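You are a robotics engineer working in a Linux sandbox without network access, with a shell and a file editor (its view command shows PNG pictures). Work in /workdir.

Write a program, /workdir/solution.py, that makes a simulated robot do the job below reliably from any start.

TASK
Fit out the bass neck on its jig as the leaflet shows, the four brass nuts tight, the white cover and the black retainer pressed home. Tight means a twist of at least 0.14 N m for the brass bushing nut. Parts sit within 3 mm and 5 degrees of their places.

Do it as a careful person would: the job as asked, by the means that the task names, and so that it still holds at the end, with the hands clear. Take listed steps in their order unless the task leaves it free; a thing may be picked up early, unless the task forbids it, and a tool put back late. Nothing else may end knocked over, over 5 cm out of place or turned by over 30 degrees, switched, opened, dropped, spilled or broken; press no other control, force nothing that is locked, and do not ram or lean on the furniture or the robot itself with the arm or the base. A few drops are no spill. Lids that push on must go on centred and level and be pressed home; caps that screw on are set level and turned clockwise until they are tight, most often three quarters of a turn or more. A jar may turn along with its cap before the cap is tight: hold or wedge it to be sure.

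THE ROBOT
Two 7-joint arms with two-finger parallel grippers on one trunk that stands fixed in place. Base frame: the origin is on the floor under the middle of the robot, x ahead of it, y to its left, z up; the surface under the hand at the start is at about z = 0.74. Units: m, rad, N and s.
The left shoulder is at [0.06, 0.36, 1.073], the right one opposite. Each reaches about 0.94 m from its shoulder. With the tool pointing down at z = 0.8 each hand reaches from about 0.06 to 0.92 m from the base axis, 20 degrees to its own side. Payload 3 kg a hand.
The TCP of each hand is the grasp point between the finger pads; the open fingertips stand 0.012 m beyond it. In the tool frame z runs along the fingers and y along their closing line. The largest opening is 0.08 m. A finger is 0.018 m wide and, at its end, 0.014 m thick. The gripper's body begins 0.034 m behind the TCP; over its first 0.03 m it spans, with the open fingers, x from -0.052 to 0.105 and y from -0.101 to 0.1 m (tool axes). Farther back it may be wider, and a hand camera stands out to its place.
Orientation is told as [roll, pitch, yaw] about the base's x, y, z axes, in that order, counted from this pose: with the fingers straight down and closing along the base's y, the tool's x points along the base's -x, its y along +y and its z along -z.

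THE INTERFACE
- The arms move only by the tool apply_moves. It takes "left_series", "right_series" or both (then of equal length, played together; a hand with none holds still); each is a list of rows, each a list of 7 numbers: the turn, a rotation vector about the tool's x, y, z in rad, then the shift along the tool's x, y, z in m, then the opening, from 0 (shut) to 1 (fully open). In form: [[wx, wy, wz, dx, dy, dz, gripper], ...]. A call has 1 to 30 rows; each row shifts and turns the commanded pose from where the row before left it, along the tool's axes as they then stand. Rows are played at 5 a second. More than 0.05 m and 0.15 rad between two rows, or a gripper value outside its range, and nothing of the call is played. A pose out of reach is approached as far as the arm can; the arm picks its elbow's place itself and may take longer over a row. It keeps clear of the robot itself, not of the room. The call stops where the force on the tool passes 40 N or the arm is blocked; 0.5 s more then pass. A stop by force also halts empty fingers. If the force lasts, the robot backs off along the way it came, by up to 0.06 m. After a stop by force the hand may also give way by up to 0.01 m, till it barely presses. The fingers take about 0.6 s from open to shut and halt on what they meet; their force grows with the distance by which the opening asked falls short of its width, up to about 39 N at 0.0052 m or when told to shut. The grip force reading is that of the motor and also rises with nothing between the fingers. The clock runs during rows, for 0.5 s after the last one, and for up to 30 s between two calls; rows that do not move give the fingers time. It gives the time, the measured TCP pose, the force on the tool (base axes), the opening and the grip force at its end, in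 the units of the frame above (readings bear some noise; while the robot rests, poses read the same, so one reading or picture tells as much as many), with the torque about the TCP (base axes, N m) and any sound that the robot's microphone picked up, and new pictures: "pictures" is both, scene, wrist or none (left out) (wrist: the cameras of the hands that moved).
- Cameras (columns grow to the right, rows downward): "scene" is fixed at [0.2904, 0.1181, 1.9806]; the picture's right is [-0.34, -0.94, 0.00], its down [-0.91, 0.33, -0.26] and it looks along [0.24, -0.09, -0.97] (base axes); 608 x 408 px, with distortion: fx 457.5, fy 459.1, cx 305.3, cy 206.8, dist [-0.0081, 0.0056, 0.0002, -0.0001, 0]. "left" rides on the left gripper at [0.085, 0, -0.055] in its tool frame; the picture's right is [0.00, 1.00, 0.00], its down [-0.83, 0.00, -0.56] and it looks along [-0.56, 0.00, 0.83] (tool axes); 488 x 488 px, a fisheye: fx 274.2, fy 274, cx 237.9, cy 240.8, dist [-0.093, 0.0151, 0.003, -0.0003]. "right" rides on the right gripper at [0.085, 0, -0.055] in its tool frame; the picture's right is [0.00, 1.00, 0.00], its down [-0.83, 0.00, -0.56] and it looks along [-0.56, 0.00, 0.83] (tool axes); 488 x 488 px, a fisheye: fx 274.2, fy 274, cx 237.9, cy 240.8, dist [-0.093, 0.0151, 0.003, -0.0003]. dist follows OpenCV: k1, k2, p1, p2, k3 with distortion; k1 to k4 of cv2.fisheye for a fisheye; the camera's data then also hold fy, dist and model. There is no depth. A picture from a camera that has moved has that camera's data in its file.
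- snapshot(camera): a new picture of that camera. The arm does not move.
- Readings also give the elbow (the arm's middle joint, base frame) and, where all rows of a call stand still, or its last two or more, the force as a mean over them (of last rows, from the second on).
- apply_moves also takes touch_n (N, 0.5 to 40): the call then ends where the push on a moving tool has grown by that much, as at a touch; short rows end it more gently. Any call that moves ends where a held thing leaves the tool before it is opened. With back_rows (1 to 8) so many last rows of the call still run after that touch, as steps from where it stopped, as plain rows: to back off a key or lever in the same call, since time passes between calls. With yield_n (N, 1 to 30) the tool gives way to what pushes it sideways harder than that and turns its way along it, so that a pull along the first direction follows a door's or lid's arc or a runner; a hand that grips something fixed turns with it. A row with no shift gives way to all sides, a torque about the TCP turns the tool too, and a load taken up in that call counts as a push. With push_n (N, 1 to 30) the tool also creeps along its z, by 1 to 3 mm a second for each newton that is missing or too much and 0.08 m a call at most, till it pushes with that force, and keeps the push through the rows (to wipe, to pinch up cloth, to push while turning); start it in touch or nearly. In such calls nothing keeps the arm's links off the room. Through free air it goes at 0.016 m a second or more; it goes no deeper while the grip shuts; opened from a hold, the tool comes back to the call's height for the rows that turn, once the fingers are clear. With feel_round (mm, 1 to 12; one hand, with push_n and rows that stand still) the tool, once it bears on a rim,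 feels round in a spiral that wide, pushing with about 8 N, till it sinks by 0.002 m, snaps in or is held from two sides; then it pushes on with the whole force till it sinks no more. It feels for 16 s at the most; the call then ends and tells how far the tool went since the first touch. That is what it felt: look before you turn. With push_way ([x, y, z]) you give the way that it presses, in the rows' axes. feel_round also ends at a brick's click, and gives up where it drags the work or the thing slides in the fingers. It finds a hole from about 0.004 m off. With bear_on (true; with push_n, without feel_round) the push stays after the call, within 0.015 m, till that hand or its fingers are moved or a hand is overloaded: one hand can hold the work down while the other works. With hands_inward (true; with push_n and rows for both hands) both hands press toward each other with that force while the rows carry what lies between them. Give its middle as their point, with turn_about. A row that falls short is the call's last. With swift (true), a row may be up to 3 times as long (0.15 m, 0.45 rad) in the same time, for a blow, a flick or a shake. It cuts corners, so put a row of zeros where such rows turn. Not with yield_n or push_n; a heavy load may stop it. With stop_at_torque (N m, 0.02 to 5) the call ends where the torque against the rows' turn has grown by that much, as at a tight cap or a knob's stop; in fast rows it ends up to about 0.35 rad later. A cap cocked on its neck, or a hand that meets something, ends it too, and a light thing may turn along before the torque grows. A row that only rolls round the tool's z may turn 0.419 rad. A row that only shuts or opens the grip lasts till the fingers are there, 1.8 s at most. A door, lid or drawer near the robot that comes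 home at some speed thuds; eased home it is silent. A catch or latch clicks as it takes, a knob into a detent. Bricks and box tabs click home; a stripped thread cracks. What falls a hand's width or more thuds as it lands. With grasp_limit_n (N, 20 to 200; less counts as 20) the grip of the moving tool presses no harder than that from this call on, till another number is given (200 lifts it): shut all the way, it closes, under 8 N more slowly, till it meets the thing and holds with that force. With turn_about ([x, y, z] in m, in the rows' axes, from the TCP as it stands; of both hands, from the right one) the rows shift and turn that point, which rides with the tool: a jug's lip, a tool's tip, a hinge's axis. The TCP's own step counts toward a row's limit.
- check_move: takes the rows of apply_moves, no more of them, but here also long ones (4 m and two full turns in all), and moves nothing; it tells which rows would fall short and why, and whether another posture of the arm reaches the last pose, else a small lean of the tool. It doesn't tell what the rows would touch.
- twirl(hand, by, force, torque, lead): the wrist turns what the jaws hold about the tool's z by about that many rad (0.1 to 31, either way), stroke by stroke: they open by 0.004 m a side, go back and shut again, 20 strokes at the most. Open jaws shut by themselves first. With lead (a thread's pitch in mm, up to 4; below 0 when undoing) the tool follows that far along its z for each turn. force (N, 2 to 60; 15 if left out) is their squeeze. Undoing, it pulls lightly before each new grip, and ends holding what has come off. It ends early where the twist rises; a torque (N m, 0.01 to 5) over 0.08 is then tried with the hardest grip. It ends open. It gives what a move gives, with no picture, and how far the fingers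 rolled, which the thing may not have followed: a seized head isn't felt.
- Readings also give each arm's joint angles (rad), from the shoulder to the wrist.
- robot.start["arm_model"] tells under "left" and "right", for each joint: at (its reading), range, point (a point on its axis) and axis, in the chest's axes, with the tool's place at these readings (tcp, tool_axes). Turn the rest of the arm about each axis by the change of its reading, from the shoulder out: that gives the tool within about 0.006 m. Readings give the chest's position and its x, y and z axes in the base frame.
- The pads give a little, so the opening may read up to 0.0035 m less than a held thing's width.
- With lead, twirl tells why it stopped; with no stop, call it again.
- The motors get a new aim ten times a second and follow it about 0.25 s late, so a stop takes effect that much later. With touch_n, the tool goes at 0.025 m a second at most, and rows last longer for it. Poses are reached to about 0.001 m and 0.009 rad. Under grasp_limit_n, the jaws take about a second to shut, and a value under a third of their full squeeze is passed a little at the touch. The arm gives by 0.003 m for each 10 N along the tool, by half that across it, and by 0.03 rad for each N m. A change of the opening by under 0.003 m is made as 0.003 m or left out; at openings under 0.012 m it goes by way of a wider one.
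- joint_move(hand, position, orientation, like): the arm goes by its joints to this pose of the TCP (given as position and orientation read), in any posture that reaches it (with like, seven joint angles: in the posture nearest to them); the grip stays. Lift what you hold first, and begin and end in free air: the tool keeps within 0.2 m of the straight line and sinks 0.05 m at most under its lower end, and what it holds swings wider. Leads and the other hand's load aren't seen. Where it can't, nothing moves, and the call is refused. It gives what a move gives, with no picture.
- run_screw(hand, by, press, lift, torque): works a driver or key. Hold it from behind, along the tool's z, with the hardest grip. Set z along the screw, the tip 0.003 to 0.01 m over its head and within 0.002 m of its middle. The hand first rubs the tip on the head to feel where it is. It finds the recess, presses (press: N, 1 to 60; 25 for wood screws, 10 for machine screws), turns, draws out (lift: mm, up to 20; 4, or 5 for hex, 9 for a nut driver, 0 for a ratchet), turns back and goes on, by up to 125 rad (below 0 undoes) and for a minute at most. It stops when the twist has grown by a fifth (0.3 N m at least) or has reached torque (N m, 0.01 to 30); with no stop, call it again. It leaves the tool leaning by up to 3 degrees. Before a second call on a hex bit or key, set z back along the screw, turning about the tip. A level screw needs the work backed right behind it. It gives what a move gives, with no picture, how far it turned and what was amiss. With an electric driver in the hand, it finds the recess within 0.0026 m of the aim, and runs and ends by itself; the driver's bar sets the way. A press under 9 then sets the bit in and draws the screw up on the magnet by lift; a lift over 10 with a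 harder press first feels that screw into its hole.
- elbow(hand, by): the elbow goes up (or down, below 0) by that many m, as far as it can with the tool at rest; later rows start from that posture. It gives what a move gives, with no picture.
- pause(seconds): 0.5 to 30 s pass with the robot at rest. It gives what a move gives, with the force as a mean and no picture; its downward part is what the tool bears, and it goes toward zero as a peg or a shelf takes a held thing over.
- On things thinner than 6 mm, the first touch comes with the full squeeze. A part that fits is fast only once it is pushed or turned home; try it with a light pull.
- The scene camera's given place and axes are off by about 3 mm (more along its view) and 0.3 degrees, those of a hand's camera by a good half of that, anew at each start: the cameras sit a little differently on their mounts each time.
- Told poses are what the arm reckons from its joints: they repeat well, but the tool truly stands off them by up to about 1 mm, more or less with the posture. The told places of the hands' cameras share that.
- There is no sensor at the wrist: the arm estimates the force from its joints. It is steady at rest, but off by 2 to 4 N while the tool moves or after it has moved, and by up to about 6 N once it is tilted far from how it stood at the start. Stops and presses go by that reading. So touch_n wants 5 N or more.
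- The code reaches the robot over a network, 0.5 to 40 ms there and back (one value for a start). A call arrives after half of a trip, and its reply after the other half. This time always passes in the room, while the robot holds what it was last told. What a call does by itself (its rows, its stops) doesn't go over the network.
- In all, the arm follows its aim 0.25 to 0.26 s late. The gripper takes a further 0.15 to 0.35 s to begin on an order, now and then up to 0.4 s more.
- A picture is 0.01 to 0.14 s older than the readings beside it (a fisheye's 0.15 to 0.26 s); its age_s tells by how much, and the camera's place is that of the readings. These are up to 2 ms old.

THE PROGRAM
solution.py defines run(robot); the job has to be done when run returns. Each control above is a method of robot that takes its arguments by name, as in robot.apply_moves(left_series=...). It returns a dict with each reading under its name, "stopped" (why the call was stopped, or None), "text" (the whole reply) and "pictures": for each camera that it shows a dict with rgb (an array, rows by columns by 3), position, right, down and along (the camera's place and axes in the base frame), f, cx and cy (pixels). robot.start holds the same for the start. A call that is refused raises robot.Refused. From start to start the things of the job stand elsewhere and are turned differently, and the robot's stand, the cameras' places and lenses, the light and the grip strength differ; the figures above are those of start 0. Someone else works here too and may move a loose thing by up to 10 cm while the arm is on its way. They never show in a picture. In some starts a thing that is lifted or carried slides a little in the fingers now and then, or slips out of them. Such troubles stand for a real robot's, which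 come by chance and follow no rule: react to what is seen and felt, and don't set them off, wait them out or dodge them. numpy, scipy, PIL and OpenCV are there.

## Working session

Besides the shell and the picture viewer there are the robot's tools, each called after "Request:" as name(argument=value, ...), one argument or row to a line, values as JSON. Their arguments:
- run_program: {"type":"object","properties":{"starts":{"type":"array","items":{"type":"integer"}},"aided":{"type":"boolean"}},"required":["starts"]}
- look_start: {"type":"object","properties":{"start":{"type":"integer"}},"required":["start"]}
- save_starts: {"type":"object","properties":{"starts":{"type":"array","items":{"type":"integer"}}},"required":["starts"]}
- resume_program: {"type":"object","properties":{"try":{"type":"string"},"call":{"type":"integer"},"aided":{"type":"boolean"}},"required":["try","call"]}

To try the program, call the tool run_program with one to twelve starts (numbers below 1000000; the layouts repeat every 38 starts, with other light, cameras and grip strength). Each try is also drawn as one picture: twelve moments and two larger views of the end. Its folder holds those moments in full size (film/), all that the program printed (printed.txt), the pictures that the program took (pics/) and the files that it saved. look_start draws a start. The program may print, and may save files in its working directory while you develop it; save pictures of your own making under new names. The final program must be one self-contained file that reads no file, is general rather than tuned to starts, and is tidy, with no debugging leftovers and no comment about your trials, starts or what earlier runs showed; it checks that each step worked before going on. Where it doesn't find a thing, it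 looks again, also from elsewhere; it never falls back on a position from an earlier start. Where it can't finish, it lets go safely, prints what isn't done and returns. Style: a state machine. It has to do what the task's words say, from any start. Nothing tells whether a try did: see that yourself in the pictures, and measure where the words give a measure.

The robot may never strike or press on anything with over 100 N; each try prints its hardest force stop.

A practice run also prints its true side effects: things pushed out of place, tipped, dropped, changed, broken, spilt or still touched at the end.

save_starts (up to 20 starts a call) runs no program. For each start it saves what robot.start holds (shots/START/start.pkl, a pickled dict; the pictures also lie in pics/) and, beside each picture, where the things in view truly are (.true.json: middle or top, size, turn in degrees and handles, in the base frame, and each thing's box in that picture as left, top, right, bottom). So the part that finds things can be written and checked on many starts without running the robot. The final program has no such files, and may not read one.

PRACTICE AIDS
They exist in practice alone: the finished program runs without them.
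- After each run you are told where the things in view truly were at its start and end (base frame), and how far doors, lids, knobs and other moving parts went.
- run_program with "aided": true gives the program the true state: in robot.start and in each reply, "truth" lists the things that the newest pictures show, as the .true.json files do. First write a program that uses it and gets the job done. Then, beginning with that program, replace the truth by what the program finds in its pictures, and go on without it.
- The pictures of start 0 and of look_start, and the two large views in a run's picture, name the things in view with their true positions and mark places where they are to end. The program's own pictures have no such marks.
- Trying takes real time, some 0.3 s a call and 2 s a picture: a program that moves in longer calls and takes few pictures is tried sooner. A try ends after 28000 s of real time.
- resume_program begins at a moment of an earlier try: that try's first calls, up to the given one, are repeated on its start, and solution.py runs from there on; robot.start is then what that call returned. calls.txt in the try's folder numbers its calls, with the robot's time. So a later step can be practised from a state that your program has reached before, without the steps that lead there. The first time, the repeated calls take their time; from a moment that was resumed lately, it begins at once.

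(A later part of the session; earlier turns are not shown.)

```bash
cd /workdir && printf '\nDROPS={}\n' > dev/nodrop.py && dev/build.sh trace.py drop.py nodrop.py && cat dev/tt.sh && sed -n 276,380p src/i_skills.py
```

```text
2636 solution.py
#!/bin/bash
# tt.sh run first last [exclude-regex] : compact trace
awk -v a=$2 -v b=$3 '{ if (match($0,/^\[[0-9]+/)) n=substr($0,2,RLENGTH-1)+0; if (n>=a && n<=b) print }' /workdir/runs/$1/trace.txt | grep -vE "${4:-XXXX}" | sed -E 's/np.float64\(([^)]*)\)/\1/g; s/([0-9]\.[0-9]{2})[0-9]{5,}/\1/g; s/\.0([],])/\1/g; s/, / /g; s/machine head/MH/g; s/ t=[0-9]+//; s/brass nut/nut/g; s/stopped in row [0-9]+ \([a-z]+ hand\): //; s/  +/ /g' | cut -c1-${5:-170}
        for steps, (across, along, swing) in SLIPS:
            loose = np.r_[np.array([across, 0.3, along]) * MM, np.radians([0.7, swing, 2 * (kind.period > 10)])]
            for (x, z, angle), yaw in itertools.product(steps, yaws):
                shift = np.array([x, 0, z]) * MM
                guess = pose(pivot + shift, turn([0, math.radians(angle), 0])) @ pose(-pivot) @ self.held @ pose(yaw=yaw)
                found.append((fit(kind.shape, guess, view, loose, (3, 2, 1.5, 1.5), pivot=pivot + shift), x == z == angle == 0))
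        expected = max(found[0][0].count, 15)
        scores = [seen.support * min(seen.count / expected, 1) + still * (0.03 + 3 / expected) for seen, still in found]
        self.held = found[np.argmax(scores)][0].place


class Handler(Scout):
    """Picks parts up, passes them on, drags them and sets them down. failed holds the tool's poses that did not serve."""

    def __init__(self, rig):
        super().__init__(rig)
        self.load, self.failed = None, []

    @contextlib.contextmanager
    def trying(self, tool):
        try:
            yield
        except Trouble:
            self.failed.append(tool)
            raise

    def check_hold(self):
        if not self.load.is_there():
            raise Trouble(f"the {self.load.part.kind.name} has slipped out of the fingers")

    def carry(self, target):
        load = self.load
        try:
            self.travel(load.hand, target, Room(self.bench.terrain(load.part)), apply(load.held, load.part.kind.shape.points[::3]))
        finally:
            self.check_hold()

    def hover_over(self, hand, part, relative):
        """Brings the hand over a pose that is given in the part's frame."""
        self.doubt = part.middle
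        with self.trying(part.place @ relative):
            self.travel(hand, shifted(backed_off(part.place @ relative, 15 * MM), UP * 30 * MM))

    def make_sure_of(self, part, picture):
        """Corrects the place of a part that should lie under the hand."""
        loose, terrain = slack(2, 0.1, 0, 4) if part.kind.rests_level(part.place) else slack(1, 0.5, 2, 3), self.bench.terrain(part)
        seen, *rivals = (fit(part.kind.shape, guess, [picture], loose, (6, 4, 3, 2, 1.5), terrain)
                         for guess in [part.place] + beside(part.place))
        least = max([0.3] + [rival.support - 0.08 for rival in rivals if rival.count > 0.8 * seen.count and gap(rival.place, seen.place)[0] > MM])
        if seen.count > 15 and (seen.support < least or gap(seen.place, part.place)[0] > 4 * MM):
            raise Trouble(f"the {part.kind.name} is not where it was")
        part.place = seen.place

    def grasp(self, hand, part, grip):
        """Shuts the fingers on the part that lies between them, but not as far as the block on which a washer lies.

        Fingers that rub on the bench may be stopped on their way. A nut may turn its flats to them.
        """
        miss = (inverse(hand.pose) @ part.place @ grip.tool)[:3, 3] * [1, 0, 1]
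        for _ in range(3):
            if hand.set_opening(grip.width - 7 * MM if part.kind is WASHERS else 0):
                break
        least = NUT_FLATS if part.kind is NUTS else grip.width
        if not least - 3.4 * MM < hand.width < grip.width + (1.5 if grip.fitting else 4) * MM:
            hand.set_opening(opening_for(grip.width))
            raise Trouble(f"the fingers did not shut on the {part.kind.name} as they should")
        return Load(hand, part, pose(miss) @ inverse(grip.tool), grip.width)

    def lift(self, hand, part, grip):
        """Lowers the open fingers round the part, takes hold of it and lifts it a little."""
        tool = part.place @ grip.tool
        grazing = Room(self.bench.terrain(part)).headroom(1, tool[None], skin(finger_boxes(grip.width), 1))[0] < 0.7 * MM
        with self.trying(tool):
            arrived = hand.go(backed_off(tool, 15 * MM), 0.1)
            if not arrived or hand.ease_to(shifted(tool, -UP * 1.2 * MM * grazing)) > (1.5 + grazing) * MM:
                raise Trouble(f"the fingers were stopped short of the {part.kind.name}")
            self.load = self.grasp(hand, part, grip)
            hand.go(shifted(hand.aim, UP * 15 * MM), 0.04)
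            self.check_hold()

    def pick_up(self, part, pick):
        hand = self.use(pick.hand)
        hand.opening = opening_for(pick.grip.width)
        self.hover_over(hand, part, pick.grip.tool)
        self.make_sure_of(part, hand.look())
        self.lift(hand, part, pick.grip)

    def let_go(self):
        """Opens the fingers and takes them away."""
        load, self.load = self.load, None
        hand = load.hand
        load.part.place = hand.pose @ load.held
        hand.set_opening(opening_for(load.width))
        hand.follow([backed_off(hand.aim, 15 * MM), shifted(backed_off(hand.aim, 15 * MM), UP * 30 * MM)], 0.1)

    def set_down(self, place):
        """Sets the load down on the bench and looks how it has come to lie."""
        load, hand, self.doubt = self.load, self.load.hand, place[:3, 3]
        self.carry(load.tool_for(place, HOVER))
        load.correct(hand.look())
        hand.go(load.tool_for(place, 8 * MM), 0.08)
        hand.ease_to(load.tool_for(place, -0.5 * MM), 6)
        self.let_go()
        self.examine(load.part, [hand.look()])
```

Request:
run_program(
  starts=[20,0,1,3],
  aided=true,
)

```text
start 20: the program ran to its end; ended at 873 s after 502 calls; force stops 0; side effects: none; picture: runs/024_start20/film.png
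truly, at the start (base frame, m): machine head middle [0.764, -0.113, 0.767], turned -119.0 degrees; machine head middle [0.577, -0.123, 0.767], turned -25.0 degrees; machine head middle [0.543, -0.386, 0.767], turned -165.0 degrees; machine head middle [0.455, -0.298, 0.767], turned -173.0 degrees; bass neck middle [0.462, 0.257, 0.753], turned -90.0 degrees; headstock washer middle [0.625, -0.227, 0.757], turned -90.0 degrees; headstock washer middle [0.625, -0.279, 0.757], turned -90.0 degrees; headstock washer middle [0.625, -0.331, 0.757], turned -90.0 degrees; headstock washer middle [0.625, -0.383, 0.757], turned -90.0 degrees; bone string nut middle [0.501, -0.221, 0.746], turned -49.0 degrees; brass bushing nut middle [0.706, -0.239, 0.752], turned -177.0 degrees; brass bushing nut middle [0.463, -0.457, 0.744], turned -49.0 degrees; brass bushing nut middle [0.629, -0.458, 0.744], turned 75.0 degrees; brass bushing nut middle [0.479, -0.165, 0.744], turned 42.0 degrees; truss rod cover middle [0.739, -0.033, 0.745], turned 118.0 degrees; round string retainer middle [0.671, -0.185, 0.754], turned -29.0 degrees
truly, at the end (base frame, m): machine head middle [0.712, -0.045, 0.797], turned -90.0 degrees; machine head middle [0.619, -0.045, 0.797], turned 90.0 degrees; machine head middle [0.712, -0.11, 0.797], turned -90.0 degrees; machine head middle [0.619, -0.109, 0.797], turned 90.0 degrees; bass neck middle [0.664, 0.217, 0.797], turned -90.0 degrees; headstock washer middle [0.69, -0.109, 0.8], turned -57.0 degrees; headstock washer middle [0.642, -0.109, 0.8], turned -30.0 degrees; headstock washer middle [0.642, -0.045, 0.8], turned -31.0 degrees; headstock washer middle [0.689, -0.044, 0.8], turned -30.0 degrees; bone string nut middle [0.666,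 0.038, 0.811], turned -90.0 degrees; brass bushing nut middle [0.641, -0.045, 0.81], turned -135.0 degrees; brass bushing nut middle [0.689, -0.045, 0.81], turned -15.0 degrees; brass bushing nut middle [0.641, -0.109, 0.81], turned 105.0 degrees; brass bushing nut middle [0.689, -0.11, 0.81], turned 30.0 degrees; truss rod cover middle [0.665, -0.001, 0.798], turned -89.0 degrees; round string retainer middle [0.665, -0.077, 0.8], turned -44.0 degrees
DONE {} [502 t=873] real 1331

start 0: the program ran to its end; ended at 1029 s after 570 calls; force stops 1, the hardest at 40 N; side effects: none; picture: runs/024_start0/film.png
truly, at the start (base frame, m): machine head middle [0.501, -0.208, 0.767], turned -87.0 degrees; machine head middle [0.472, -0.301, 0.767], turned -86.0 degrees; machine head middle [0.5, -0.118, 0.767], turned 25.0 degrees; machine head middle [0.538, -0.465, 0.767], turned -166.0 degrees; bass neck middle [0.479, 0.312, 0.753], turned -92.0 degrees; headstock washer middle [0.646, -0.203, 0.757], turned -102.0 degrees; headstock washer middle [0.635, -0.254, 0.757], turned -102.0 degrees; headstock washer middle [0.624, -0.305, 0.757], turned -102.0 degrees; headstock washer middle [0.614, -0.356, 0.757], turned -102.0 degrees; bone string nut middle [0.787, -0.286, 0.75], turned -128.0 degrees; brass bushing nut middle [0.425, -0.097, 0.744], turned 16.0 degrees; brass bushing nut middle [0.49, -0.345, 0.744], turned -77.0 degrees; brass bushing nut middle [0.565, -0.137, 0.744], turned 156.0 degrees; brass bushing nut middle [0.71, -0.13, 0.744], turned 101.0 degrees; truss rod cover middle [0.753, 0.073, 0.745], turned 38.0 degrees; round string retainer middle [0.741, 0.016, 0.75], turned -149.0 degrees
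truly, at the end (base frame, m): machine head middle [0.619, -0.06, 0.797], turned 90.0 degrees; machine head middle [0.619, 0.005, 0.797], turned 90.0 degrees; machine head middle [0.712, -0.059, 0.797], turned -90.0 degrees; machine head middle [0.712, 0.005, 0.797], turned -90.0 degrees; bass neck middle [0.664, 0.266, 0.797], turned -90.0 degrees; headstock washer middle [0.689, -0.06, 0.8], turned -33.0 degrees; headstock washer middle [0.689, 0.005, 0.8], turned -37.0 degrees; headstock washer middle [0.641, 0.004, 0.8], turned -27.0 degrees; headstock washer middle [0.641, -0.06, 0.8], turned -28.0 degrees; bone string nut middle [0.665, 0.087, 0.811], turned -89.0 degrees; brass bushing nut middle [0.689, 0.005, 0.81], turned -15.0 degrees; brass bushing nut middle [0.641, -0.06, 0.81], turned -75.0 degrees; brass bushing nut middle [0.689, -0.059, 0.81], turned 165.0 degrees; brass bushing nut middle [0.641, 0.005, 0.81], turned 46.0 degrees; truss rod cover middle [0.665, 0.049, 0.798], turned -91.0 degrees; round string retainer middle [0.665, -0.028, 0.8], turned -93.0 degrees
DONE {'WASHERS': 1} [570 t=1029] real 1449

start 1: the program ran to its end; ended at 734 s after 409 calls; force stops 0; side effects: none; picture: runs/024_start1/film.png
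truly, at the start (base frame, m): machine head middle [0.446, -0.379, 0.767], turned 128.0 degrees; machine head middle [0.585, -0.342, 0.767], turned 117.0 degrees; machine head middle [0.468, -0.198, 0.767], turned 79.0 degrees; machine head middle [0.473, -0.281, 0.767], turned -89.0 degrees; bass neck middle [0.494, 0.391, 0.753], turned -91.0 degrees; headstock washer middle [0.625, -0.077, 0.757], turned -90.0 degrees; headstock washer middle [0.625, -0.129, 0.757], turned -90.0 degrees; headstock washer middle [0.625, -0.181, 0.757], turned -90.0 degrees; headstock washer middle [0.625, -0.233, 0.757], turned -90.0 degrees; bone string nut middle [0.572, -0.288, 0.746], turned -96.0 degrees; brass bushing nut middle [0.822, -0.157, 0.744], turned -180.0 degrees; brass bushing nut middle [0.812, -0.281, 0.744], turned -40.0 degrees; brass bushing nut middle [0.567, -0.199, 0.744], turned -23.0 degrees; brass bushing nut middle [0.446, -0.028, 0.744], turned 99.0 degrees; truss rod cover middle [0.514, -0.138, 0.745], turned 128.0 degrees; round string retainer middle [0.551, -0.014, 0.75], turned 117.0 degrees
truly, at the end (base frame, m): machine head middle [0.619, 0.105, 0.797], turned 90.0 degrees; machine head middle [0.619, 0.04, 0.797], turned 90.0 degrees; machine head middle [0.712, 0.105, 0.797], turned -90.0 degrees; machine head middle [0.712, 0.04, 0.797], turned -90.0 degrees; bass neck middle [0.666, 0.366, 0.797], turned -90.0 degrees; headstock washer middle [0.69, 0.04, 0.8], turned -29.0 degrees; headstock washer middle [0.69, 0.105, 0.8], turned -32.0 degrees; headstock washer middle [0.642, 0.105, 0.8], turned -23.0 degrees; headstock washer middle [0.642, 0.04, 0.8], turned -31.0 degrees; bone string nut middle [0.666, 0.186, 0.811], turned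 -90.0 degrees; brass bushing nut middle [0.689, 0.105, 0.81], turned -135.0 degrees; brass bushing nut middle [0.641, 0.04, 0.81], turned -15.0 degrees; brass bushing nut middle [0.641, 0.105, 0.81], turned 61.0 degrees; brass bushing nut middle [0.689, 0.04, 0.81], turned 105.0 degrees; truss rod cover middle [0.666, 0.149, 0.798], turned -89.0 degrees; round string retainer middle [0.666, 0.072, 0.8], turned 124.0 degrees
DONE {} [409 t=734] real 1107

start 3: the program ran to its end; ended at 698 s after 412 calls; force stops 1, the hardest at 40 N; side effects: none; picture: runs/024_start3/film.png
truly, at the start (base frame, m): machine head middle [0.463, -0.238, 0.767], turned 167.0 degrees; machine head middle [0.666, -0.523, 0.767], turned 160.0 degrees; machine head middle [0.494, -0.368, 0.767], turned -100.0 degrees; machine head middle [0.512, -0.5, 0.767], turned 119.0 degrees; bass neck middle [0.524, 0.213, 0.753], turned -87.0 degrees; headstock washer middle [0.625, -0.215, 0.757], turned -93.0 degrees; headstock washer middle [0.622, -0.267, 0.757], turned -93.0 degrees; headstock washer middle [0.62, -0.318, 0.757], turned -93.0 degrees; headstock washer middle [0.618, -0.37, 0.757], turned -93.0 degrees; bone string nut middle [0.599, -0.472, 0.746], turned 143.0 degrees; brass bushing nut middle [0.417, -0.114, 0.744], turned -175.0 degrees; brass bushing nut middle [0.764, -0.316, 0.75], turned -44.0 degrees; brass bushing nut middle [0.552, -0.432, 0.744], turned -171.0 degrees; brass bushing nut middle [0.5, -0.426, 0.744], turned -7.0 degrees; truss rod cover middle [0.747, -0.137, 0.745], turned -62.0 degrees; round string retainer middle [0.413, -0.294, 0.75], turned -158.0 degrees
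truly, at the end (base frame, m): machine head middle [0.712, -0.045, 0.797], turned -90.0 degrees; machine head middle [0.619, -0.11, 0.797], turned 90.0 degrees; machine head middle [0.712, -0.11, 0.797], turned -90.0 degrees; machine head middle [0.619, -0.045, 0.797], turned 90.0 degrees; bass neck middle [0.665, 0.216, 0.797], turned -90.0 degrees; headstock washer middle [0.642, -0.045, 0.8], turned -51.0 degrees; headstock washer middle [0.69, -0.11, 0.8], turned -55.0 degrees; headstock washer middle [0.642, -0.11, 0.8], turned -37.0 degrees; headstock washer middle [0.689, -0.045, 0.8], turned -36.0 degrees; bone string nut middle [0.665, 0.037, 0.811], turned 90.0 degrees; brass bushing nut middle [0.689, -0.045, 0.81], turned 166.0 degrees; brass bushing nut middle [0.641, -0.045, 0.81], turned 47.0 degrees; brass bushing nut middle [0.689, -0.11, 0.81], turned -150.0 degrees; brass bushing nut middle [0.641, -0.11, 0.81], turned 46.0 degrees; truss rod cover middle [0.666, -0.001, 0.798], turned -91.0 degrees; round string retainer middle [0.666, -0.078, 0.8], turned -142.0 degrees
DONE {'MACHINE_HEADS': 1} [412 t=698] real 1052
```

```bash
cd /workdir; for s in 20 0 1 3; do echo == $s; grep -nE "^[A-Z_]+: |DRAG|UNWIND|SLID" runs/024_start$s/trace.txt | cut -c1-200; done; grep -n "stopped" runs/024_start0/calls.txt | grep -i force | cut -c1-250 | head; head -c 600 runs/024_start0/calls.txt
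```

```text
== 20
7:[56 t=143] DRAG cover right 1.0 lean 0 by [ 17. -17.   0.]
14:[77 t=179]  inhand [-2.1, 0.1, -0.2] [-0.2, -0.8, 13.3] s=0.93/0.31 n=85 SLID 0.0184
24:[111 t=239]  inhand [2.5, 0.0, -11.4] [-0.0, -30.1, -0.2] s=0.47/0.37 n=111 SLID 0.0131
166:[474 t=827]  inhand [0.8, 0.2, -0.1] [0.4, -0.1, 1.0] s=0.70/0.64 n=94 SLID 0.0202
== 0
13:[90 t=223] DRAG cover left 0.8 lean 0 by [17. 17.  0.]
50:[199 t=421]  inhand [0.3, 0.2, 0.3] [-0.5, -0.9, -0.7] s=0.61/0.54 n=132 SLID 0.0132
66:[237 t=493]  UNWIND left [0.127, -0.639, -0.625, 2.627, -0.405, 1.093, -0.206]
71:WASHERS: the washer is not where it was
83:[282 t=577]  inhand [-3.4, 0.1, -0.1] [-0.6, -1.0, 0.0] s=0.74/0.23 n=70 SLID 0.0202
203:[570 t=1029]  UNWIND right [-0.279, -0.536, -0.243, 2.641, -0.147, 1.031, -0.412]
== 1
== 3
6:[52 t=134] DRAG cover right 1.1 lean 0 by [ 17. -17.   0.]
24:MACHINE_HEADS: the machine head is not where it was
153:[388 t=659]  inhand [-0.0, 0.5, 1.2] [0.2, -5.1, 1.6] s=0.68/0.52 n=95 SLID 0.02
1 3.0 s apply_moves
2 3.7 s apply_moves
3 5.2 s apply_moves
4 8.5 s apply_moves
5 11.2 s apply_moves
6 11.9 s apply_moves
7 14.8 s apply_moves
8 15.6 s apply_moves
9 17.9 s apply_moves
10 18.6 s apply_moves
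11 24.7 s apply_moves
12 25.4 s apply_moves
13 28.2 s apply_moves
14 28.9 s apply_moves
15 35.3 s apply_moves
16 38.8 s apply_moves
17 39.5 s apply_moves
18 43.1 s apply_moves
19 43.9 s apply_moves
20 46.2 s apply_moves
21 46.9 s apply_moves
22 53.0 s apply_moves
23 53.7 s apply_moves
24 56.4 s apply_moves
25 57.1 s apply_moves
26 61.1 s apply_moves
27 61.8 s apply_moves
28 63.5 s apply_mov
```

Request:
run_program(
  starts=[24,8,11,13,14,16,17,21],
  aided=true,
)

```text
start 24: the program ran to its end; ended at 1100 s after 609 calls; force stops 0; side effects: none; picture: runs/025_start24/film.png
truly, at the start (base frame, m): machine head middle [0.47, -0.176, 0.767], turned 176.0 degrees; machine head middle [0.548, -0.178, 0.767], turned -82.0 degrees; machine head middle [0.61, -0.428, 0.767], turned -104.0 degrees; machine head middle [0.582, -0.293, 0.767], turned -13.0 degrees; bass neck middle [0.569, 0.295, 0.753], turned -87.0 degrees; headstock washer middle [0.675, -0.127, 0.757], turned -90.0 degrees; headstock washer middle [0.675, -0.179, 0.757], turned -90.0 degrees; headstock washer middle [0.675, -0.231, 0.757], turned -90.0 degrees; headstock washer middle [0.675, -0.283, 0.757], turned -90.0 degrees; bone string nut middle [0.8, -0.049, 0.746], turned -161.0 degrees; brass bushing nut middle [0.834, 0.002, 0.744], turned 95.0 degrees; brass bushing nut middle [0.792, -0.169, 0.752], turned -18.0 degrees; brass bushing nut middle [0.591, -0.372, 0.744], turned -141.0 degrees; brass bushing nut middle [0.526, -0.279, 0.744], turned -4.0 degrees; truss rod cover middle [0.704, -0.357, 0.745], turned 140.0 degrees; round string retainer middle [0.813, 0.111, 0.75], turned 13.0 degrees
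truly, at the end (base frame, m): machine head middle [0.668, 0.055, 0.797], turned 90.0 degrees; machine head middle [0.762, -0.01, 0.797], turned -90.0 degrees; machine head middle [0.669, -0.01, 0.797], turned 90.0 degrees; machine head middle [0.762, 0.055, 0.797], turned -90.0 degrees; bass neck middle [0.715, 0.317, 0.797], turned -90.0 degrees; headstock washer middle [0.692, 0.055, 0.8], turned -37.0 degrees; headstock washer middle [0.74, -0.01, 0.8], turned -36.0 degrees; headstock washer middle [0.74, 0.055, 0.8], turned -84.0 degrees; headstock washer middle [0.692, -0.01, 0.8], turned -38.0 degrees; bone string nut middle [0.715, 0.138, 0.811], turned -90.0 degrees; brass bushing nut middle [0.691, 0.055, 0.81], turned -15.0 degrees; brass bushing nut middle [0.739, 0.055, 0.81], turned -30.0 degrees; brass bushing nut middle [0.691, -0.01, 0.81], turned -135.0 degrees; brass bushing nut middle [0.739, -0.01, 0.81], turned 45.0 degrees; truss rod cover middle [0.716, 0.1, 0.798], turned -90.0 degrees; round string retainer middle [0.714, 0.018, 0.805], turned -12.0 degrees
DONE {'RETAINER': 8} [609 t=1100] real 1642

start 8: the program ran to its end; ended at 674 s after 385 calls; force stops 0; side effects: none; picture: runs/025_start8/film.png
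truly, at the start (base frame, m): machine head middle [0.424, -0.22, 0.767], turned 79.0 degrees; machine head middle [0.437, -0.341, 0.767], turned 80.0 degrees; machine head middle [0.408, -0.278, 0.767], turned -102.0 degrees; machine head middle [0.511, -0.349, 0.767], turned -11.0 degrees; bass neck middle [0.456, 0.257, 0.753], turned -86.0 degrees; headstock washer middle [0.595, -0.155, 0.757], turned -89.0 degrees; headstock washer middle [0.595, -0.207, 0.757], turned -89.0 degrees; headstock washer middle [0.596, -0.259, 0.757], turned -89.0 degrees; headstock washer middle [0.597, -0.311, 0.757], turned -89.0 degrees; bone string nut middle [0.729, -0.453, 0.746], turned 64.0 degrees; brass bushing nut middle [0.522, -0.154, 0.744], turned 156.0 degrees; brass bushing nut middle [0.721, -0.062, 0.744], turned 156.0 degrees; brass bushing nut middle [0.679, -0.135, 0.752], turned -83.0 degrees; brass bushing nut middle [0.52, -0.428, 0.744], turned -87.0 degrees; truss rod cover middle [0.514, -0.217, 0.745], turned 46.0 degrees; round string retainer middle [0.818, -0.352, 0.75], turned -28.0 degrees
truly, at the end (base frame, m): machine head middle [0.568, 0.005, 0.797], turned 90.0 degrees; machine head middle [0.568, -0.06, 0.797], turned 90.0 degrees; machine head middle [0.662, 0.005, 0.797], turned -90.0 degrees; machine head middle [0.662, -0.06, 0.797], turned -90.0 degrees; bass neck middle [0.615, 0.266, 0.797], turned -90.0 degrees; headstock washer middle [0.591, 0.004, 0.8], turned -38.0 degrees; headstock washer middle [0.639, 0.004, 0.8], turned -40.0 degrees; headstock washer middle [0.591, -0.061, 0.8], turned -47.0 degrees; headstock washer middle [0.639, -0.061, 0.8], turned -39.0 degrees; bone string nut middle [0.615, 0.087, 0.811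], turned 90.0 degrees; brass bushing nut middle [0.639, -0.06, 0.81], turned 165.0 degrees; brass bushing nut middle [0.591, 0.005, 0.81], turned -135.0 degrees; brass bushing nut middle [0.639, 0.005, 0.81], turned -135.0 degrees; brass bushing nut middle [0.591, -0.06, 0.81], turned -75.0 degrees; truss rod cover middle [0.615, 0.048, 0.798], turned -91.0 degrees; round string retainer middle [0.615, -0.028, 0.8], turned -3.0 degrees
DONE {} [385 t=674] real 1243

start 11: the program ran to its end; ended at 837 s after 462 calls; force stops 0; side effects: none; picture: runs/025_start11/film.png
truly, at the start (base frame, m): machine head middle [0.537, -0.159, 0.767], turned 178.0 degrees; machine head middle [0.493, -0.42, 0.767], turned 133.0 degrees; machine head middle [0.498, -0.295, 0.767], turned 139.0 degrees; machine head middle [0.714, -0.468, 0.767], turned 88.0 degrees; bass neck middle [0.477, 0.306, 0.753], turned -91.0 degrees; headstock washer middle [0.612, -0.192, 0.757], turned -87.0 degrees; headstock washer middle [0.615, -0.244, 0.757], turned -87.0 degrees; headstock washer middle [0.618, -0.296, 0.757], turned -87.0 degrees; headstock washer middle [0.62, -0.348, 0.757], turned -87.0 degrees; bone string nut middle [0.558, -0.082, 0.746], turned -143.0 degrees; brass bushing nut middle [0.559, -0.034, 0.744], turned -151.0 degrees; brass bushing nut middle [0.436, -0.297, 0.744], turned -71.0 degrees; brass bushing nut middle [0.737, -0.296, 0.752], turned 130.0 degrees; brass bushing nut middle [0.795, 0.055, 0.744], turned 97.0 degrees; truss rod cover middle [0.822, -0.374, 0.745], turned -77.0 degrees; round string retainer middle [0.782, -0.041, 0.75], turned -133.0 degrees
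truly, at the end (base frame, m): machine head middle [0.619, -0.06, 0.797], turned 90.0 degrees; machine head middle [0.712, 0.005, 0.797], turned -90.0 degrees; machine head middle [0.712, -0.06, 0.797], turned -90.0 degrees; machine head middle [0.619, 0.005, 0.797], turned 90.0 degrees; bass neck middle [0.665, 0.267, 0.797], turned -90.0 degrees; headstock washer middle [0.689, -0.06, 0.8], turned -27.0 degrees; headstock washer middle [0.641, -0.06, 0.8], turned -28.0 degrees; headstock washer middle [0.641, 0.005, 0.8], turned -28.0 degrees; bone string nut middle [0.665, 0.087, 0.811], turned -91.0 degrees; brass bushing nut middle [0.689, -0.06, 0.81], turned -74.0 degrees; brass bushing nut middle [0.689, 0.005, 0.81], turned -74.0 degrees; brass bushing nut middle [0.641, -0.06, 0.81], turned 106.0 degrees; brass bushing nut middle [0.641, 0.005, 0.81], turned -15.0 degrees; truss rod cover middle [0.665, 0.049, 0.798], turned -91.0 degrees; round string retainer middle [0.665, -0.027, 0.8], turned 135.0 degrees
DONE {'MACHINE_HEADS': 1, 'COVER': 1} [462 t=837] real 1368

start 13: the program ran to its end; ended at 191 s after 88 calls; force stops 0; side effects: none; picture: runs/025_start13/film.png
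truly, at the start (base frame, m): machine head middle [0.372, -0.182, 0.767], turned 31.0 degrees; machine head middle [0.362, -0.471, 0.767], turned 100.0 degrees; machine head middle [0.353, -0.26, 0.767], turned 103.0 degrees; machine head middle [0.415, -0.35, 0.767], turned -121.0 degrees; bass neck middle [0.402, 0.295, 0.753], turned -88.0 degrees; headstock washer middle [0.525, -0.177, 0.757], turned -90.0 degrees; headstock washer middle [0.525, -0.229, 0.757], turned -90.0 degrees; headstock washer middle [0.525, -0.281, 0.757], turned -90.0 degrees; headstock washer middle [0.525, -0.333, 0.757], turned -90.0 degrees; bone string nut middle [0.663, -0.202, 0.754], turned 165.0 degrees; brass bushing nut middle [0.661, -0.412, 0.744], turned 107.0 degrees; brass bushing nut middle [0.438, -0.198, 0.744], turned 113.0 degrees; brass bushing nut middle [0.681, -0.093, 0.744], turned -119.0 degrees; brass bushing nut middle [0.316, -0.398, 0.744], turned 127.0 degrees; truss rod cover middle [0.441, -0.143, 0.745], turned 121.0 degrees; round string retainer middle [0.494, -0.08, 0.75], turned 154.0 degrees
truly, at the end (base frame, m): machine head middle [0.372, -0.182, 0.767], turned 31.0 degrees; machine head middle [0.362, -0.471, 0.767], turned 100.0 degrees; machine head middle [0.353, -0.26, 0.767], turned 103.0 degrees; machine head middle [0.415, -0.35, 0.767], turned -121.0 degrees; bass neck middle [0.402, 0.295, 0.753], turned -88.0 degrees; headstock washer middle [0.525, -0.177, 0.757], turned -90.0 degrees; headstock washer middle [0.525, -0.229, 0.757], turned -90.0 degrees; headstock washer middle [0.525, -0.281, 0.757], turned -90.0 degrees; headstock washer middle [0.525, -0.333, 0.757], turned -90.0 degrees; bone string nut middle [0.663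, -0.202, 0.754], turned 165.0 degrees; brass bushing nut middle [0.661, -0.412, 0.744], turned 107.0 degrees; brass bushing nut middle [0.438, -0.198, 0.744], turned 113.0 degrees; brass bushing nut middle [0.681, -0.093, 0.744], turned -119.0 degrees; brass bushing nut middle [0.316, -0.398, 0.744], turned 127.0 degrees; truss rod cover middle [0.441, -0.143, 0.745], turned 121.0 degrees; round string retainer middle [0.494, -0.08, 0.75], turned 154.0 degrees
STUCK {'SURVEY': 8} [88 t=191] real 366

start 14: the program ran to its end; ended at 705 s after 412 calls; force stops 0; side effects: none; picture: runs/025_start14/film.png
truly, at the start (base frame, m): machine head middle [0.509, 0.059, 0.767], turned 179.0 degrees; machine head middle [0.485, -0.081, 0.767], turned -81.0 degrees; machine head middle [0.548, -0.416, 0.767], turned 24.0 degrees; machine head middle [0.457, -0.399, 0.767], turned -132.0 degrees; bass neck middle [0.426, 0.36, 0.753], turned -90.0 degrees; headstock washer middle [0.575, -0.127, 0.757], turned -90.0 degrees; headstock washer middle [0.575, -0.179, 0.757], turned -90.0 degrees; headstock washer middle [0.575, -0.231, 0.757], turned -90.0 degrees; headstock washer middle [0.575, -0.283, 0.757], turned -90.0 degrees; bone string nut middle [0.401, -0.273, 0.746], turned 38.0 degrees; brass bushing nut middle [0.72, -0.194, 0.749], turned -160.0 degrees; brass bushing nut middle [0.768, -0.232, 0.744], turned 4.0 degrees; brass bushing nut middle [0.403, -0.049, 0.744], turned 146.0 degrees; brass bushing nut middle [0.49, -0.174, 0.744], turned -142.0 degrees; truss rod cover middle [0.392, -0.209, 0.745], turned 171.0 degrees; round string retainer middle [0.478, -0.233, 0.75], turned 32.0 degrees
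truly, at the end (base frame, m): machine head middle [0.568, 0.055, 0.797], turned 91.0 degrees; machine head middle [0.662, -0.01, 0.797], turned -90.0 degrees; machine head middle [0.569, -0.01, 0.797], turned 90.0 degrees; machine head middle [0.662, 0.055, 0.797], turned -90.0 degrees; bass neck middle [0.614, 0.317, 0.797], turned -90.0 degrees; headstock washer middle [0.591, 0.056, 0.8], turned -30.0 degrees; headstock washer middle [0.639, -0.009, 0.8], turned -30.0 degrees; headstock washer middle [0.592, -0.009, 0.8], turned -50.0 degrees; headstock washer middle [0.639, 0.055, 0.8], turned -30.0 degrees; bone string nut middle [0.614, 0.138, 0.811], turned -90.0 degrees; brass bushing nut middle [0.591, 0.055, 0.81], turned -85.0 degrees; brass bushing nut middle [0.591, -0.01, 0.81], turned 46.0 degrees; brass bushing nut middle [0.639, 0.055, 0.81], turned 105.0 degrees; brass bushing nut middle [0.639, -0.01, 0.81], turned -134.0 degrees; truss rod cover middle [0.615, 0.1, 0.798], turned -90.0 degrees; round string retainer middle [0.615, 0.023, 0.8], turned 48.0 degrees
DONE {'NECK': 1} [412 t=705] real 1097

start 16: the program ran to its end; ended at 1951 s after 898 calls; force stops 0; side effects: none; picture: runs/025_start16/film.png
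truly, at the start (base frame, m): machine head middle [0.478, 0.138, 0.767], turned -153.0 degrees; machine head middle [0.381, -0.393, 0.767], turned -33.0 degrees; machine head middle [0.44, -0.122, 0.767], turned 14.0 degrees; machine head middle [0.335, -0.154, 0.767], turned -12.0 degrees; bass neck middle [0.387, 0.324, 0.753], turned -90.0 degrees; headstock washer middle [0.525, -0.127, 0.757], turned -90.0 degrees; headstock washer middle [0.525, -0.179, 0.757], turned -90.0 degrees; headstock washer middle [0.525, -0.231, 0.757], turned -90.0 degrees; headstock washer middle [0.525, -0.283, 0.757], turned -90.0 degrees; bone string nut middle [0.609, -0.076, 0.746], turned -143.0 degrees; brass bushing nut middle [0.313, -0.015, 0.744], turned 43.0 degrees; brass bushing nut middle [0.814, -0.288, 0.744], turned -156.0 degrees; brass bushing nut middle [0.578, -0.265, 0.752], turned -90.0 degrees; brass bushing nut middle [0.388, -0.227, 0.744], turned 157.0 degrees; truss rod cover middle [0.629, -0.167, 0.753], turned -13.0 degrees; round string retainer middle [0.389, -0.161, 0.75], turned -153.0 degrees
truly, at the end (base frame, m): machine head middle [0.611, -0.01, 0.797], turned -90.0 degrees; machine head middle [0.611, 0.055, 0.797], turned -90.0 degrees; machine head middle [0.518, -0.01, 0.797], turned 90.0 degrees; machine head middle [0.518, 0.055, 0.797], turned 90.0 degrees; bass neck middle [0.563, 0.316, 0.797], turned -90.0 degrees; headstock washer middle [0.54, 0.054, 0.8], turned -25.0 degrees; headstock washer middle [0.588, -0.011, 0.8], turned -39.0 degrees; headstock washer middle [0.588, 0.054, 0.8], turned -21.0 degrees; headstock washer middle [0.54, -0.011, 0.8], turned -39.0 degrees; bone string nut middle [0.563, 0.136, 0.811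], turned 91.0 degrees; brass bushing nut middle [0.589, 0.055, 0.81], turned 60.0 degrees; brass bushing nut middle [0.541, 0.055, 0.81], turned -120.0 degrees; brass bushing nut middle [0.541, -0.01, 0.81], turned -75.0 degrees; brass bushing nut middle [0.589, -0.01, 0.81], turned 165.0 degrees; truss rod cover middle [0.483, 0.068, 0.745], turned 176.0 degrees; round string retainer middle [0.563, 0.016, 0.805], turned 179.0 degrees
DONE {'RETAINER': 8, 'COVER': 8} [898 t=1950] real 3211

start 17: the program ran to its end; ended at 762 s after 418 calls; force stops 0; side effects: none; picture: runs/025_start17/film.png
truly, at the start (base frame, m): machine head middle [0.345, -0.424, 0.767], turned 179.0 degrees; machine head middle [0.436, -0.069, 0.767], turned 116.0 degrees; machine head middle [0.383, -0.226, 0.767], turned 178.0 degrees; machine head middle [0.433, -0.398, 0.767], turned -142.0 degrees; bass neck middle [0.376, 0.35, 0.753], turned -88.0 degrees; headstock washer middle [0.525, -0.127, 0.757], turned -90.0 degrees; headstock washer middle [0.525, -0.179, 0.757], turned -90.0 degrees; headstock washer middle [0.525, -0.231, 0.757], turned -90.0 degrees; headstock washer middle [0.525, -0.283, 0.757], turned -90.0 degrees; bone string nut middle [0.617, -0.232, 0.754], turned 83.0 degrees; brass bushing nut middle [0.612, -0.415, 0.744], turned 4.0 degrees; brass bushing nut middle [0.702, -0.192, 0.744], turned 3.0 degrees; brass bushing nut middle [0.492, 0.101, 0.744], turned -38.0 degrees; brass bushing nut middle [0.695, -0.102, 0.744], turned 154.0 degrees; truss rod cover middle [0.673, 0.023, 0.745], turned -34.0 degrees; round string retainer middle [0.417, -0.307, 0.75], turned -63.0 degrees
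truly, at the end (base frame, m): machine head middle [0.519, 0.055, 0.797], turned 90.0 degrees; machine head middle [0.612, -0.01, 0.797], turned -90.0 degrees; machine head middle [0.612, 0.055, 0.797], turned -90.0 degrees; machine head middle [0.519, -0.01, 0.797], turned 90.0 degrees; bass neck middle [0.564, 0.316, 0.797], turned -90.0 degrees; headstock washer middle [0.59, -0.01, 0.8], turned -40.0 degrees; headstock washer middle [0.542, 0.055, 0.8], turned -15.0 degrees; headstock washer middle [0.59, 0.055, 0.8], turned -15.0 degrees; headstock washer middle [0.542, -0.01, 0.8], turned -32.0 degrees; bone string nut middle [0.565, 0.137, 0.811], turned 90.0 degrees; brass bushing nut middle [0.589, 0.055, 0.81], turned 61.0 degrees; brass bushing nut middle [0.541, -0.01, 0.81], turned 45.0 degrees; brass bushing nut middle [0.541, 0.055, 0.81], turned -120.0 degrees; brass bushing nut middle [0.589, -0.01, 0.81], turned -135.0 degrees; truss rod cover middle [0.566, 0.099, 0.798], turned -90.0 degrees; round string retainer middle [0.566, 0.022, 0.8], turned -47.0 degrees
DONE {} [418 t=762] real 1258

start 21: the program ran to its end; ended at 1025 s after 616 calls; force stops 0; side effects: none; picture: runs/025_start21/film.png
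truly, at the start (base frame, m): machine head middle [0.441, -0.103, 0.767], turned -92.0 degrees; machine head middle [0.44, -0.196, 0.767], turned 126.0 degrees; machine head middle [0.441, -0.289, 0.767], turned 151.0 degrees; machine head middle [0.489, -0.381, 0.767], turned -82.0 degrees; bass neck middle [0.446, 0.349, 0.753], turned -91.0 degrees; headstock washer middle [0.575, -0.077, 0.757], turned -90.0 degrees; headstock washer middle [0.575, -0.129, 0.757], turned -90.0 degrees; headstock washer middle [0.575, -0.181, 0.757], turned -90.0 degrees; headstock washer middle [0.575, -0.233, 0.757], turned -90.0 degrees; bone string nut middle [0.739, -0.047, 0.746], turned -68.0 degrees; brass bushing nut middle [0.52, 0.105, 0.744], turned 1.0 degrees; brass bushing nut middle [0.537, 0.224, 0.744], turned -107.0 degrees; brass bushing nut middle [0.749, 0.009, 0.744], turned -10.0 degrees; brass bushing nut middle [0.506, -0.062, 0.744], turned 93.0 degrees; truss rod cover middle [0.885, -0.174, 0.745], turned 143.0 degrees; round string retainer middle [0.664, -0.262, 0.758], turned 28.0 degrees
truly, at the end (base frame, m): machine head middle [0.662, 0.04, 0.797], turned -90.0 degrees; machine head middle [0.569, 0.04, 0.797], turned 90.0 degrees; machine head middle [0.569, 0.105, 0.797], turned 90.0 degrees; machine head middle [0.662, 0.105, 0.797], turned -90.0 degrees; bass neck middle [0.615, 0.366, 0.797], turned -90.0 degrees; headstock washer middle [0.64, 0.04, 0.8], turned -38.0 degrees; headstock washer middle [0.591, 0.041, 0.8], turned -37.0 degrees; headstock washer middle [0.592, 0.105, 0.8], turned -20.0 degrees; headstock washer middle [0.64, 0.105, 0.8], turned -24.0 degrees; bone string nut middle [0.617, 0.187, 0.811], turned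 -90.0 degrees; brass bushing nut middle [0.639, 0.105, 0.81], turned 0.0 degrees; brass bushing nut middle [0.591, 0.04, 0.81], turned -15.0 degrees; brass bushing nut middle [0.591, 0.105, 0.81], turned 60.0 degrees; brass bushing nut middle [0.639, 0.04, 0.81], turned 105.0 degrees; truss rod cover middle [0.616, 0.149, 0.798], turned -90.0 degrees; round string retainer middle [0.615, 0.065, 0.805], turned 42.0 degrees
DONE {'MACHINE_HEADS': 1, 'RETAINER': 8} [616 t=1025] real 1660
```

```bash
cd /workdir; grep -n "STATE" runs/025_start21/trace.txt | tail -8; n=$(grep "STATE RETAINER" runs/025_start21/trace.txt | head -1 | sed -E 's/^\[([0-9]+).*/\1/'); dev/tt.sh 025_start21 $n $((n+130)) XXXX 200
```

```text
177:[519 t=855] STATE RETAINER real 1389
180:[525 t=862] STATE RECOVER real 1403
185:[540 t=897] STATE RETAINER real 1448
188:[546 t=905] STATE RECOVER real 1461
193:[560 t=935] STATE RETAINER real 1498
197:[567 t=943] STATE COVER real 1511
211:[607 t=1004] STATE INSPECT real 1633
220:[614 t=1020] STATE DONE real 1655
[341] STATE RETAINER real 978
[341] MOVE retainer [664 -262 758] seat right>right cost 0.0 lean 0,0 w19 p0.0
[343] sure retainer [-1.43 0.2 -0] [0 0 0.09] s=0.39 n=67
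[346] grasp w 0.0178 want 0.0188 miss [-0.34 0 -0.02]
[349] inhand [-1.5 -0.1 -0.5] [0.4 -0.7 -0] s=0.73/0.73 n=58 0.0178
[416] insert True off [-1.01 -1.15 2.18] [-0.03 0.21 0.34]
[419] seen_in retainer 1/1 True s=0.46 n=55 tones [-0.48 0.06 -0.02] off [0.2 0.3 2.1] TRUE [0.615 0.065 0.805] 42.0 65
[424] seen_in retainer 1/1 True s=0.45 n=51 tones [-0.49 0.05 -0.05] off [0.4 0.3 0] TRUE [0.615 0.065 0.805] 42.0 65
RETAINER: the retainer is not home
[425] STATE RECOVER real 1158
[432] found in 0s []
[432] search_near [0.615 0.072 0.791] missing {}
[438] anchor [0.52 0.47 0.06] [-0.11 -0.14 0.07] s=0.59 n=2496
[438] TRUTH [([615 65 805] 42 65)]
[439] STATE RETAINER real 1192
[444] seen_in retainer 1/1 True s=0.45 n=51 tones [-0.47 0.03 -0.05] off [0.6 -0.5 -0.1] TRUE [0.615 0.065 0.805] 42.0 65
RETAINER: the retainer is not home
[445] STATE RECOVER real 1206
[452] found in 0s []
[452] search_near [0.616 0.072 0.791] missing {}
[458] anchor [0.01 -0.03 0.05] [0.03 -0.06 -0.02] s=0.60 n=2496
[458] TRUTH [([615 65 805] 42 65)]
[459] STATE RETAINER real 1238
[464] seen_in retainer 1/1 True s=0.44 n=51 tones [-0.46 0.04 -0.06] off [0.4 -0.2 -0] TRUE [0.615 0.065 0.805] 42.0 65
RETAINER: the retainer is not home
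[465] STATE RECOVER real 1252
```

```bash
cd /workdir && cat runs/025_start13/trace.txt | cut -c1-200 | head -20; cat src/b_models.py; grep -n "SEATING" -A8 src/g_planner.py src/h_bench.py | head -60
```

```text
[37 t=84]  found in 37s [('mach', [371.0, -181.0, 767.0], np.float64(0.62), 0), ('mach', [351.0, -259.0, 767.0], np.float64(0.61), 0), ('mach', [360.0, -470.0, 767.0], np.float64(0.6), 0), ('mach', [4
[41 t=122]  examine machine head [383.01, -200.86, 740.05] [-0.0, -0.0, 120.24] -> ['[382.84, -201.15, 739.92] [-0.0, -0.0, 119.89]']
[45 t=129]  examine machine head [373.86, -254.05, 739.91] [0.0, 0.0, -167.32] -> ['[373.92, -254.52, 739.84] [-0.0, 0.0, -167.62]']
[49 t=138]  examine machine head [382.68, -466.48, 740.0] [-0.0, 0.0, -170.02] -> ['[383.14, -466.74, 739.92] [-0.0, 0.0, -170.39]']
[53 t=146]  examine machine head [394.23, -337.44, 740.04] [-0.0, -0.0, -31.13] -> ['[394.25, -337.78, 739.89] [-0.0, 0.0, -31.68]']
[59 t=164]  examine bone nut [662.2, -199.53, 747.99] [-0.0, -0.0, 77.47] -> ['[662.19, -200.65, 748.08] [-0.0, -0.0, 75.03]']
[63 t=171]  examine brass nut [314.66, -397.11, 739.99] [-0.0, -0.0, 8.13] -> []
SURVEY: the right hand did not get to where it should
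SURVEY: the jig is not in sight
SURVEY: the jig is not in sight
SURVEY: the jig is not in sight
SURVEY: the jig is not in sight
SURVEY: the jig is not in sight
SURVEY: the jig is not in sight
SURVEY: the jig is not in sight
[85 t=188] STATE STUCK real 364
Clearing the hands: the right hand did not get to where it should
Not done: machine heads, neck, washers, nuts, bone nut, retainer, cover


# ---------------------------------------------------------------- the kit

TABLE = 0.740
PLATE_TOP = TABLE + 35.5 * MM
POCKET_FLOOR = TABLE + 30 * MM
HEAD_TOP = TABLE + 58.7 * MM
BOARD_TOP = TABLE + 8 * MM
POSTS = [(32.5, 24), (32.5, -24), (-32.5, 24), (-32.5, -24)]

# Jig and neck: the origin lies between the four posts, on the top face; x points to the headstock's tip.
PLATE = Shape([(box(115, 90), -5.5, 0)], [(box(28.6, 25.6, x, y), -5.5, 0) for x, y in POSTS], cell=0.3, spacing=3)
PLATE_RIBS = Shape([(box(115, 90), -18, -5.5)] + [(box(115, width, 0, y), -5.5, 0) for y, width in ((0, 22), (41, 8), (-41, 8))]
                   + [(box(length, 90, x), -5.5, 0) for x, length in ((0, 36), (52.2, 10.6), (-52.2, 10.6))], cell=2, spacing=50)
HEADSTOCK = mirrored([(76, 0.1), (78.4, 4.5), (80, 11), (80, 19.4), (77.3, 27.7), (71.3, 35.5), (63.7, 40), (53, 42.2),
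                      (-50, 42.5), (-57.6, 42.1), (-65.2, 40), (-72.8, 36.2), (-80.3, 31.5), (-87.9, 25.8),
                      (-94, 22.1), (-101.6, 20.8), (-106.9, 20.6)])
SLOT_X, SLOT_FLOOR, COVER_X = -115.1, 6.9, -76.9
HEAD = Shape([(HEADSTOCK, -14, 0), (box(4.7, 40.4, SLOT_X + 5.3), 0, 10.7),
              (mirrored([(-107.5, 20.2), (-200, 21.9)]), 2, SLOT_FLOOR), (mirrored([(SLOT_X - 3, 20.3), (-200, 21.9)]), 2, 10.7)],
             [(disc(14.8, x, y), -14, 0) for x, y in POSTS] + [(disc(5.7, sides=12), -8, 0), (disc(7.4, COVER_X, sides=12), -0.5, 0)]
             + [(disc(3.7, COVER_X + x, sides=8), -8, 0) for x in (-11.1, 11.1)], cell=0.3, spacing=2)
NECK = Shape([(HEADSTOCK, -14, 0), (mirrored([(-107.5, 20.2), (-150, 21)]), -14, 10.7),
              (mirrored([(-150, 21), (-667, 30.5)]), -14, 12)], cell=1, spacing=6)
JIG_BASE = Shape([(box(700, 120, -272.5), -35.5, -18)], cell=2, spacing=50)
CRADLE = Shape([(box(32, 86, -590), -18, 30)], cell=2, spacing=50)

# The parts board: the origin lies in the middle of its top face. The leaflet's lies at the right end of its foot.
BOARD = Shape([(box(219.7, 169.6), -8, 0), (box(30, 30, -70, 52), 0, 11.5), (box(36, 11, 0, 52), 0, 8)]
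              + [(box(4.5, 24, x, 52), 0, 5) for x in (65.5, 75.5)] + [(box(9, 29, x, -55), 0, 8) for x in (-78, -26, 26, 78)],
              cell=0.5, spacing=4)
LEAFLET = Shape([(box(440, 200 - 0.4 * z, -215, 100 + 0.2 * z), 0, z + 10) for z in range(0, 290, 10)], cell=10, spacing=500)

# Loose parts: the origin lies on the main axis, at the bottom.
MACHINE_HEAD = Shape([(box(20, 22), 0, 1.2), (box(23.6, 26), 1.2, 14.1), (disc(13.7), 14.1, 36), (disc(8.9), 36, 53.4),
                      (box(22, 4.2, 22.5), 9.6, 11.6), (mirrored([(57.8, 10.4), (52, 13.8), (46.1, 14.3), (33.5, 5.1)]), 10, 11.6)],
                     creases=False)
WASHER = Shape([(disc(22.6, sides=36), 0, 1.5)], [(disc(14.7), 0, 1.5)])
NUT = Shape([(disc(19 / math.cos(math.pi / 6), sides=6), 0, 8)], [(disc(14), 0, 8)], spacing=1.2)
BONE = Shape([(box(40, 5), 0, 11.2)], spacing=1.2)
COVER = Shape([(mirrored([(20.2, 2.6), (18.7, 4.5), (2.3, 9.05), (-17.8, 10.8), (-19.9, 8.7)]), 6.7, 9.8)]
              + [(disc(3.2, x, sides=8), 0, 6.7) for x in (-11, 11)], spacing=1.2)
RETAINER = Shape([(disc(4.9, sides=16), 0, 8.6), (disc(9), 8.6, 14.6), (disc(18.8, sides=32), 14.6, 19.5)], spacing=1.2)
src/g_planner.py:30:SEATING = {NECKS: Seating(0, 1, 0, 0), HEADS: Seating(0, 1, 3, 8), WASHERS: Seating(3.5, 1, 2, 6), NUTS: Seating(6.3, 3, 0, 0),
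src/g_planner.py-31-           BONES: Seating(0, 1, 2, 8), RETAINERS: Seating(0, 17, 0, 0), COVERS: Seating(2, 1, 2, 12)}
src/g_planner.py-32-
src/g_planner.py-33-# How far a part may lean (rad) when it is set down, and still right itself.
src/g_planner.py-34-SWAY = {HEADS: 0.34, WASHERS: 1.1, NUTS: 0.7, BONES: 0.22, RETAINERS: 0, COVERS: 0}
src/g_planner.py-35-
src/g_planner.py-36-# A grip: the tool's pose in the part's frame, the width, a penalty, and whether it serves for seating.
src/g_planner.py-37-Grip = collections.namedtuple("Grip", "tool width penalty fitting")
src/g_planner.py-38-
--
src/h_bench.py:55:        place = shifted(self.place_of(seat), UP * SEATING[seat.kind].release * MM)
src/h_bench.py-56-        return [place @ likeness for likeness in likenesses(seat.kind)]
src/h_bench.py-57-
src/h_bench.py-58-    def open_seats(self, kind):
src/h_bench.py-59-        return [seat for seat in self.seats if seat.kind is kind and not seat.part]
src/h_bench.py-60-
src/h_bench.py-61-    def lying(self, kind):
src/h_bench.py-62-        return [part for part in self.loose if part.kind is kind]
src/h_bench.py-63-
```

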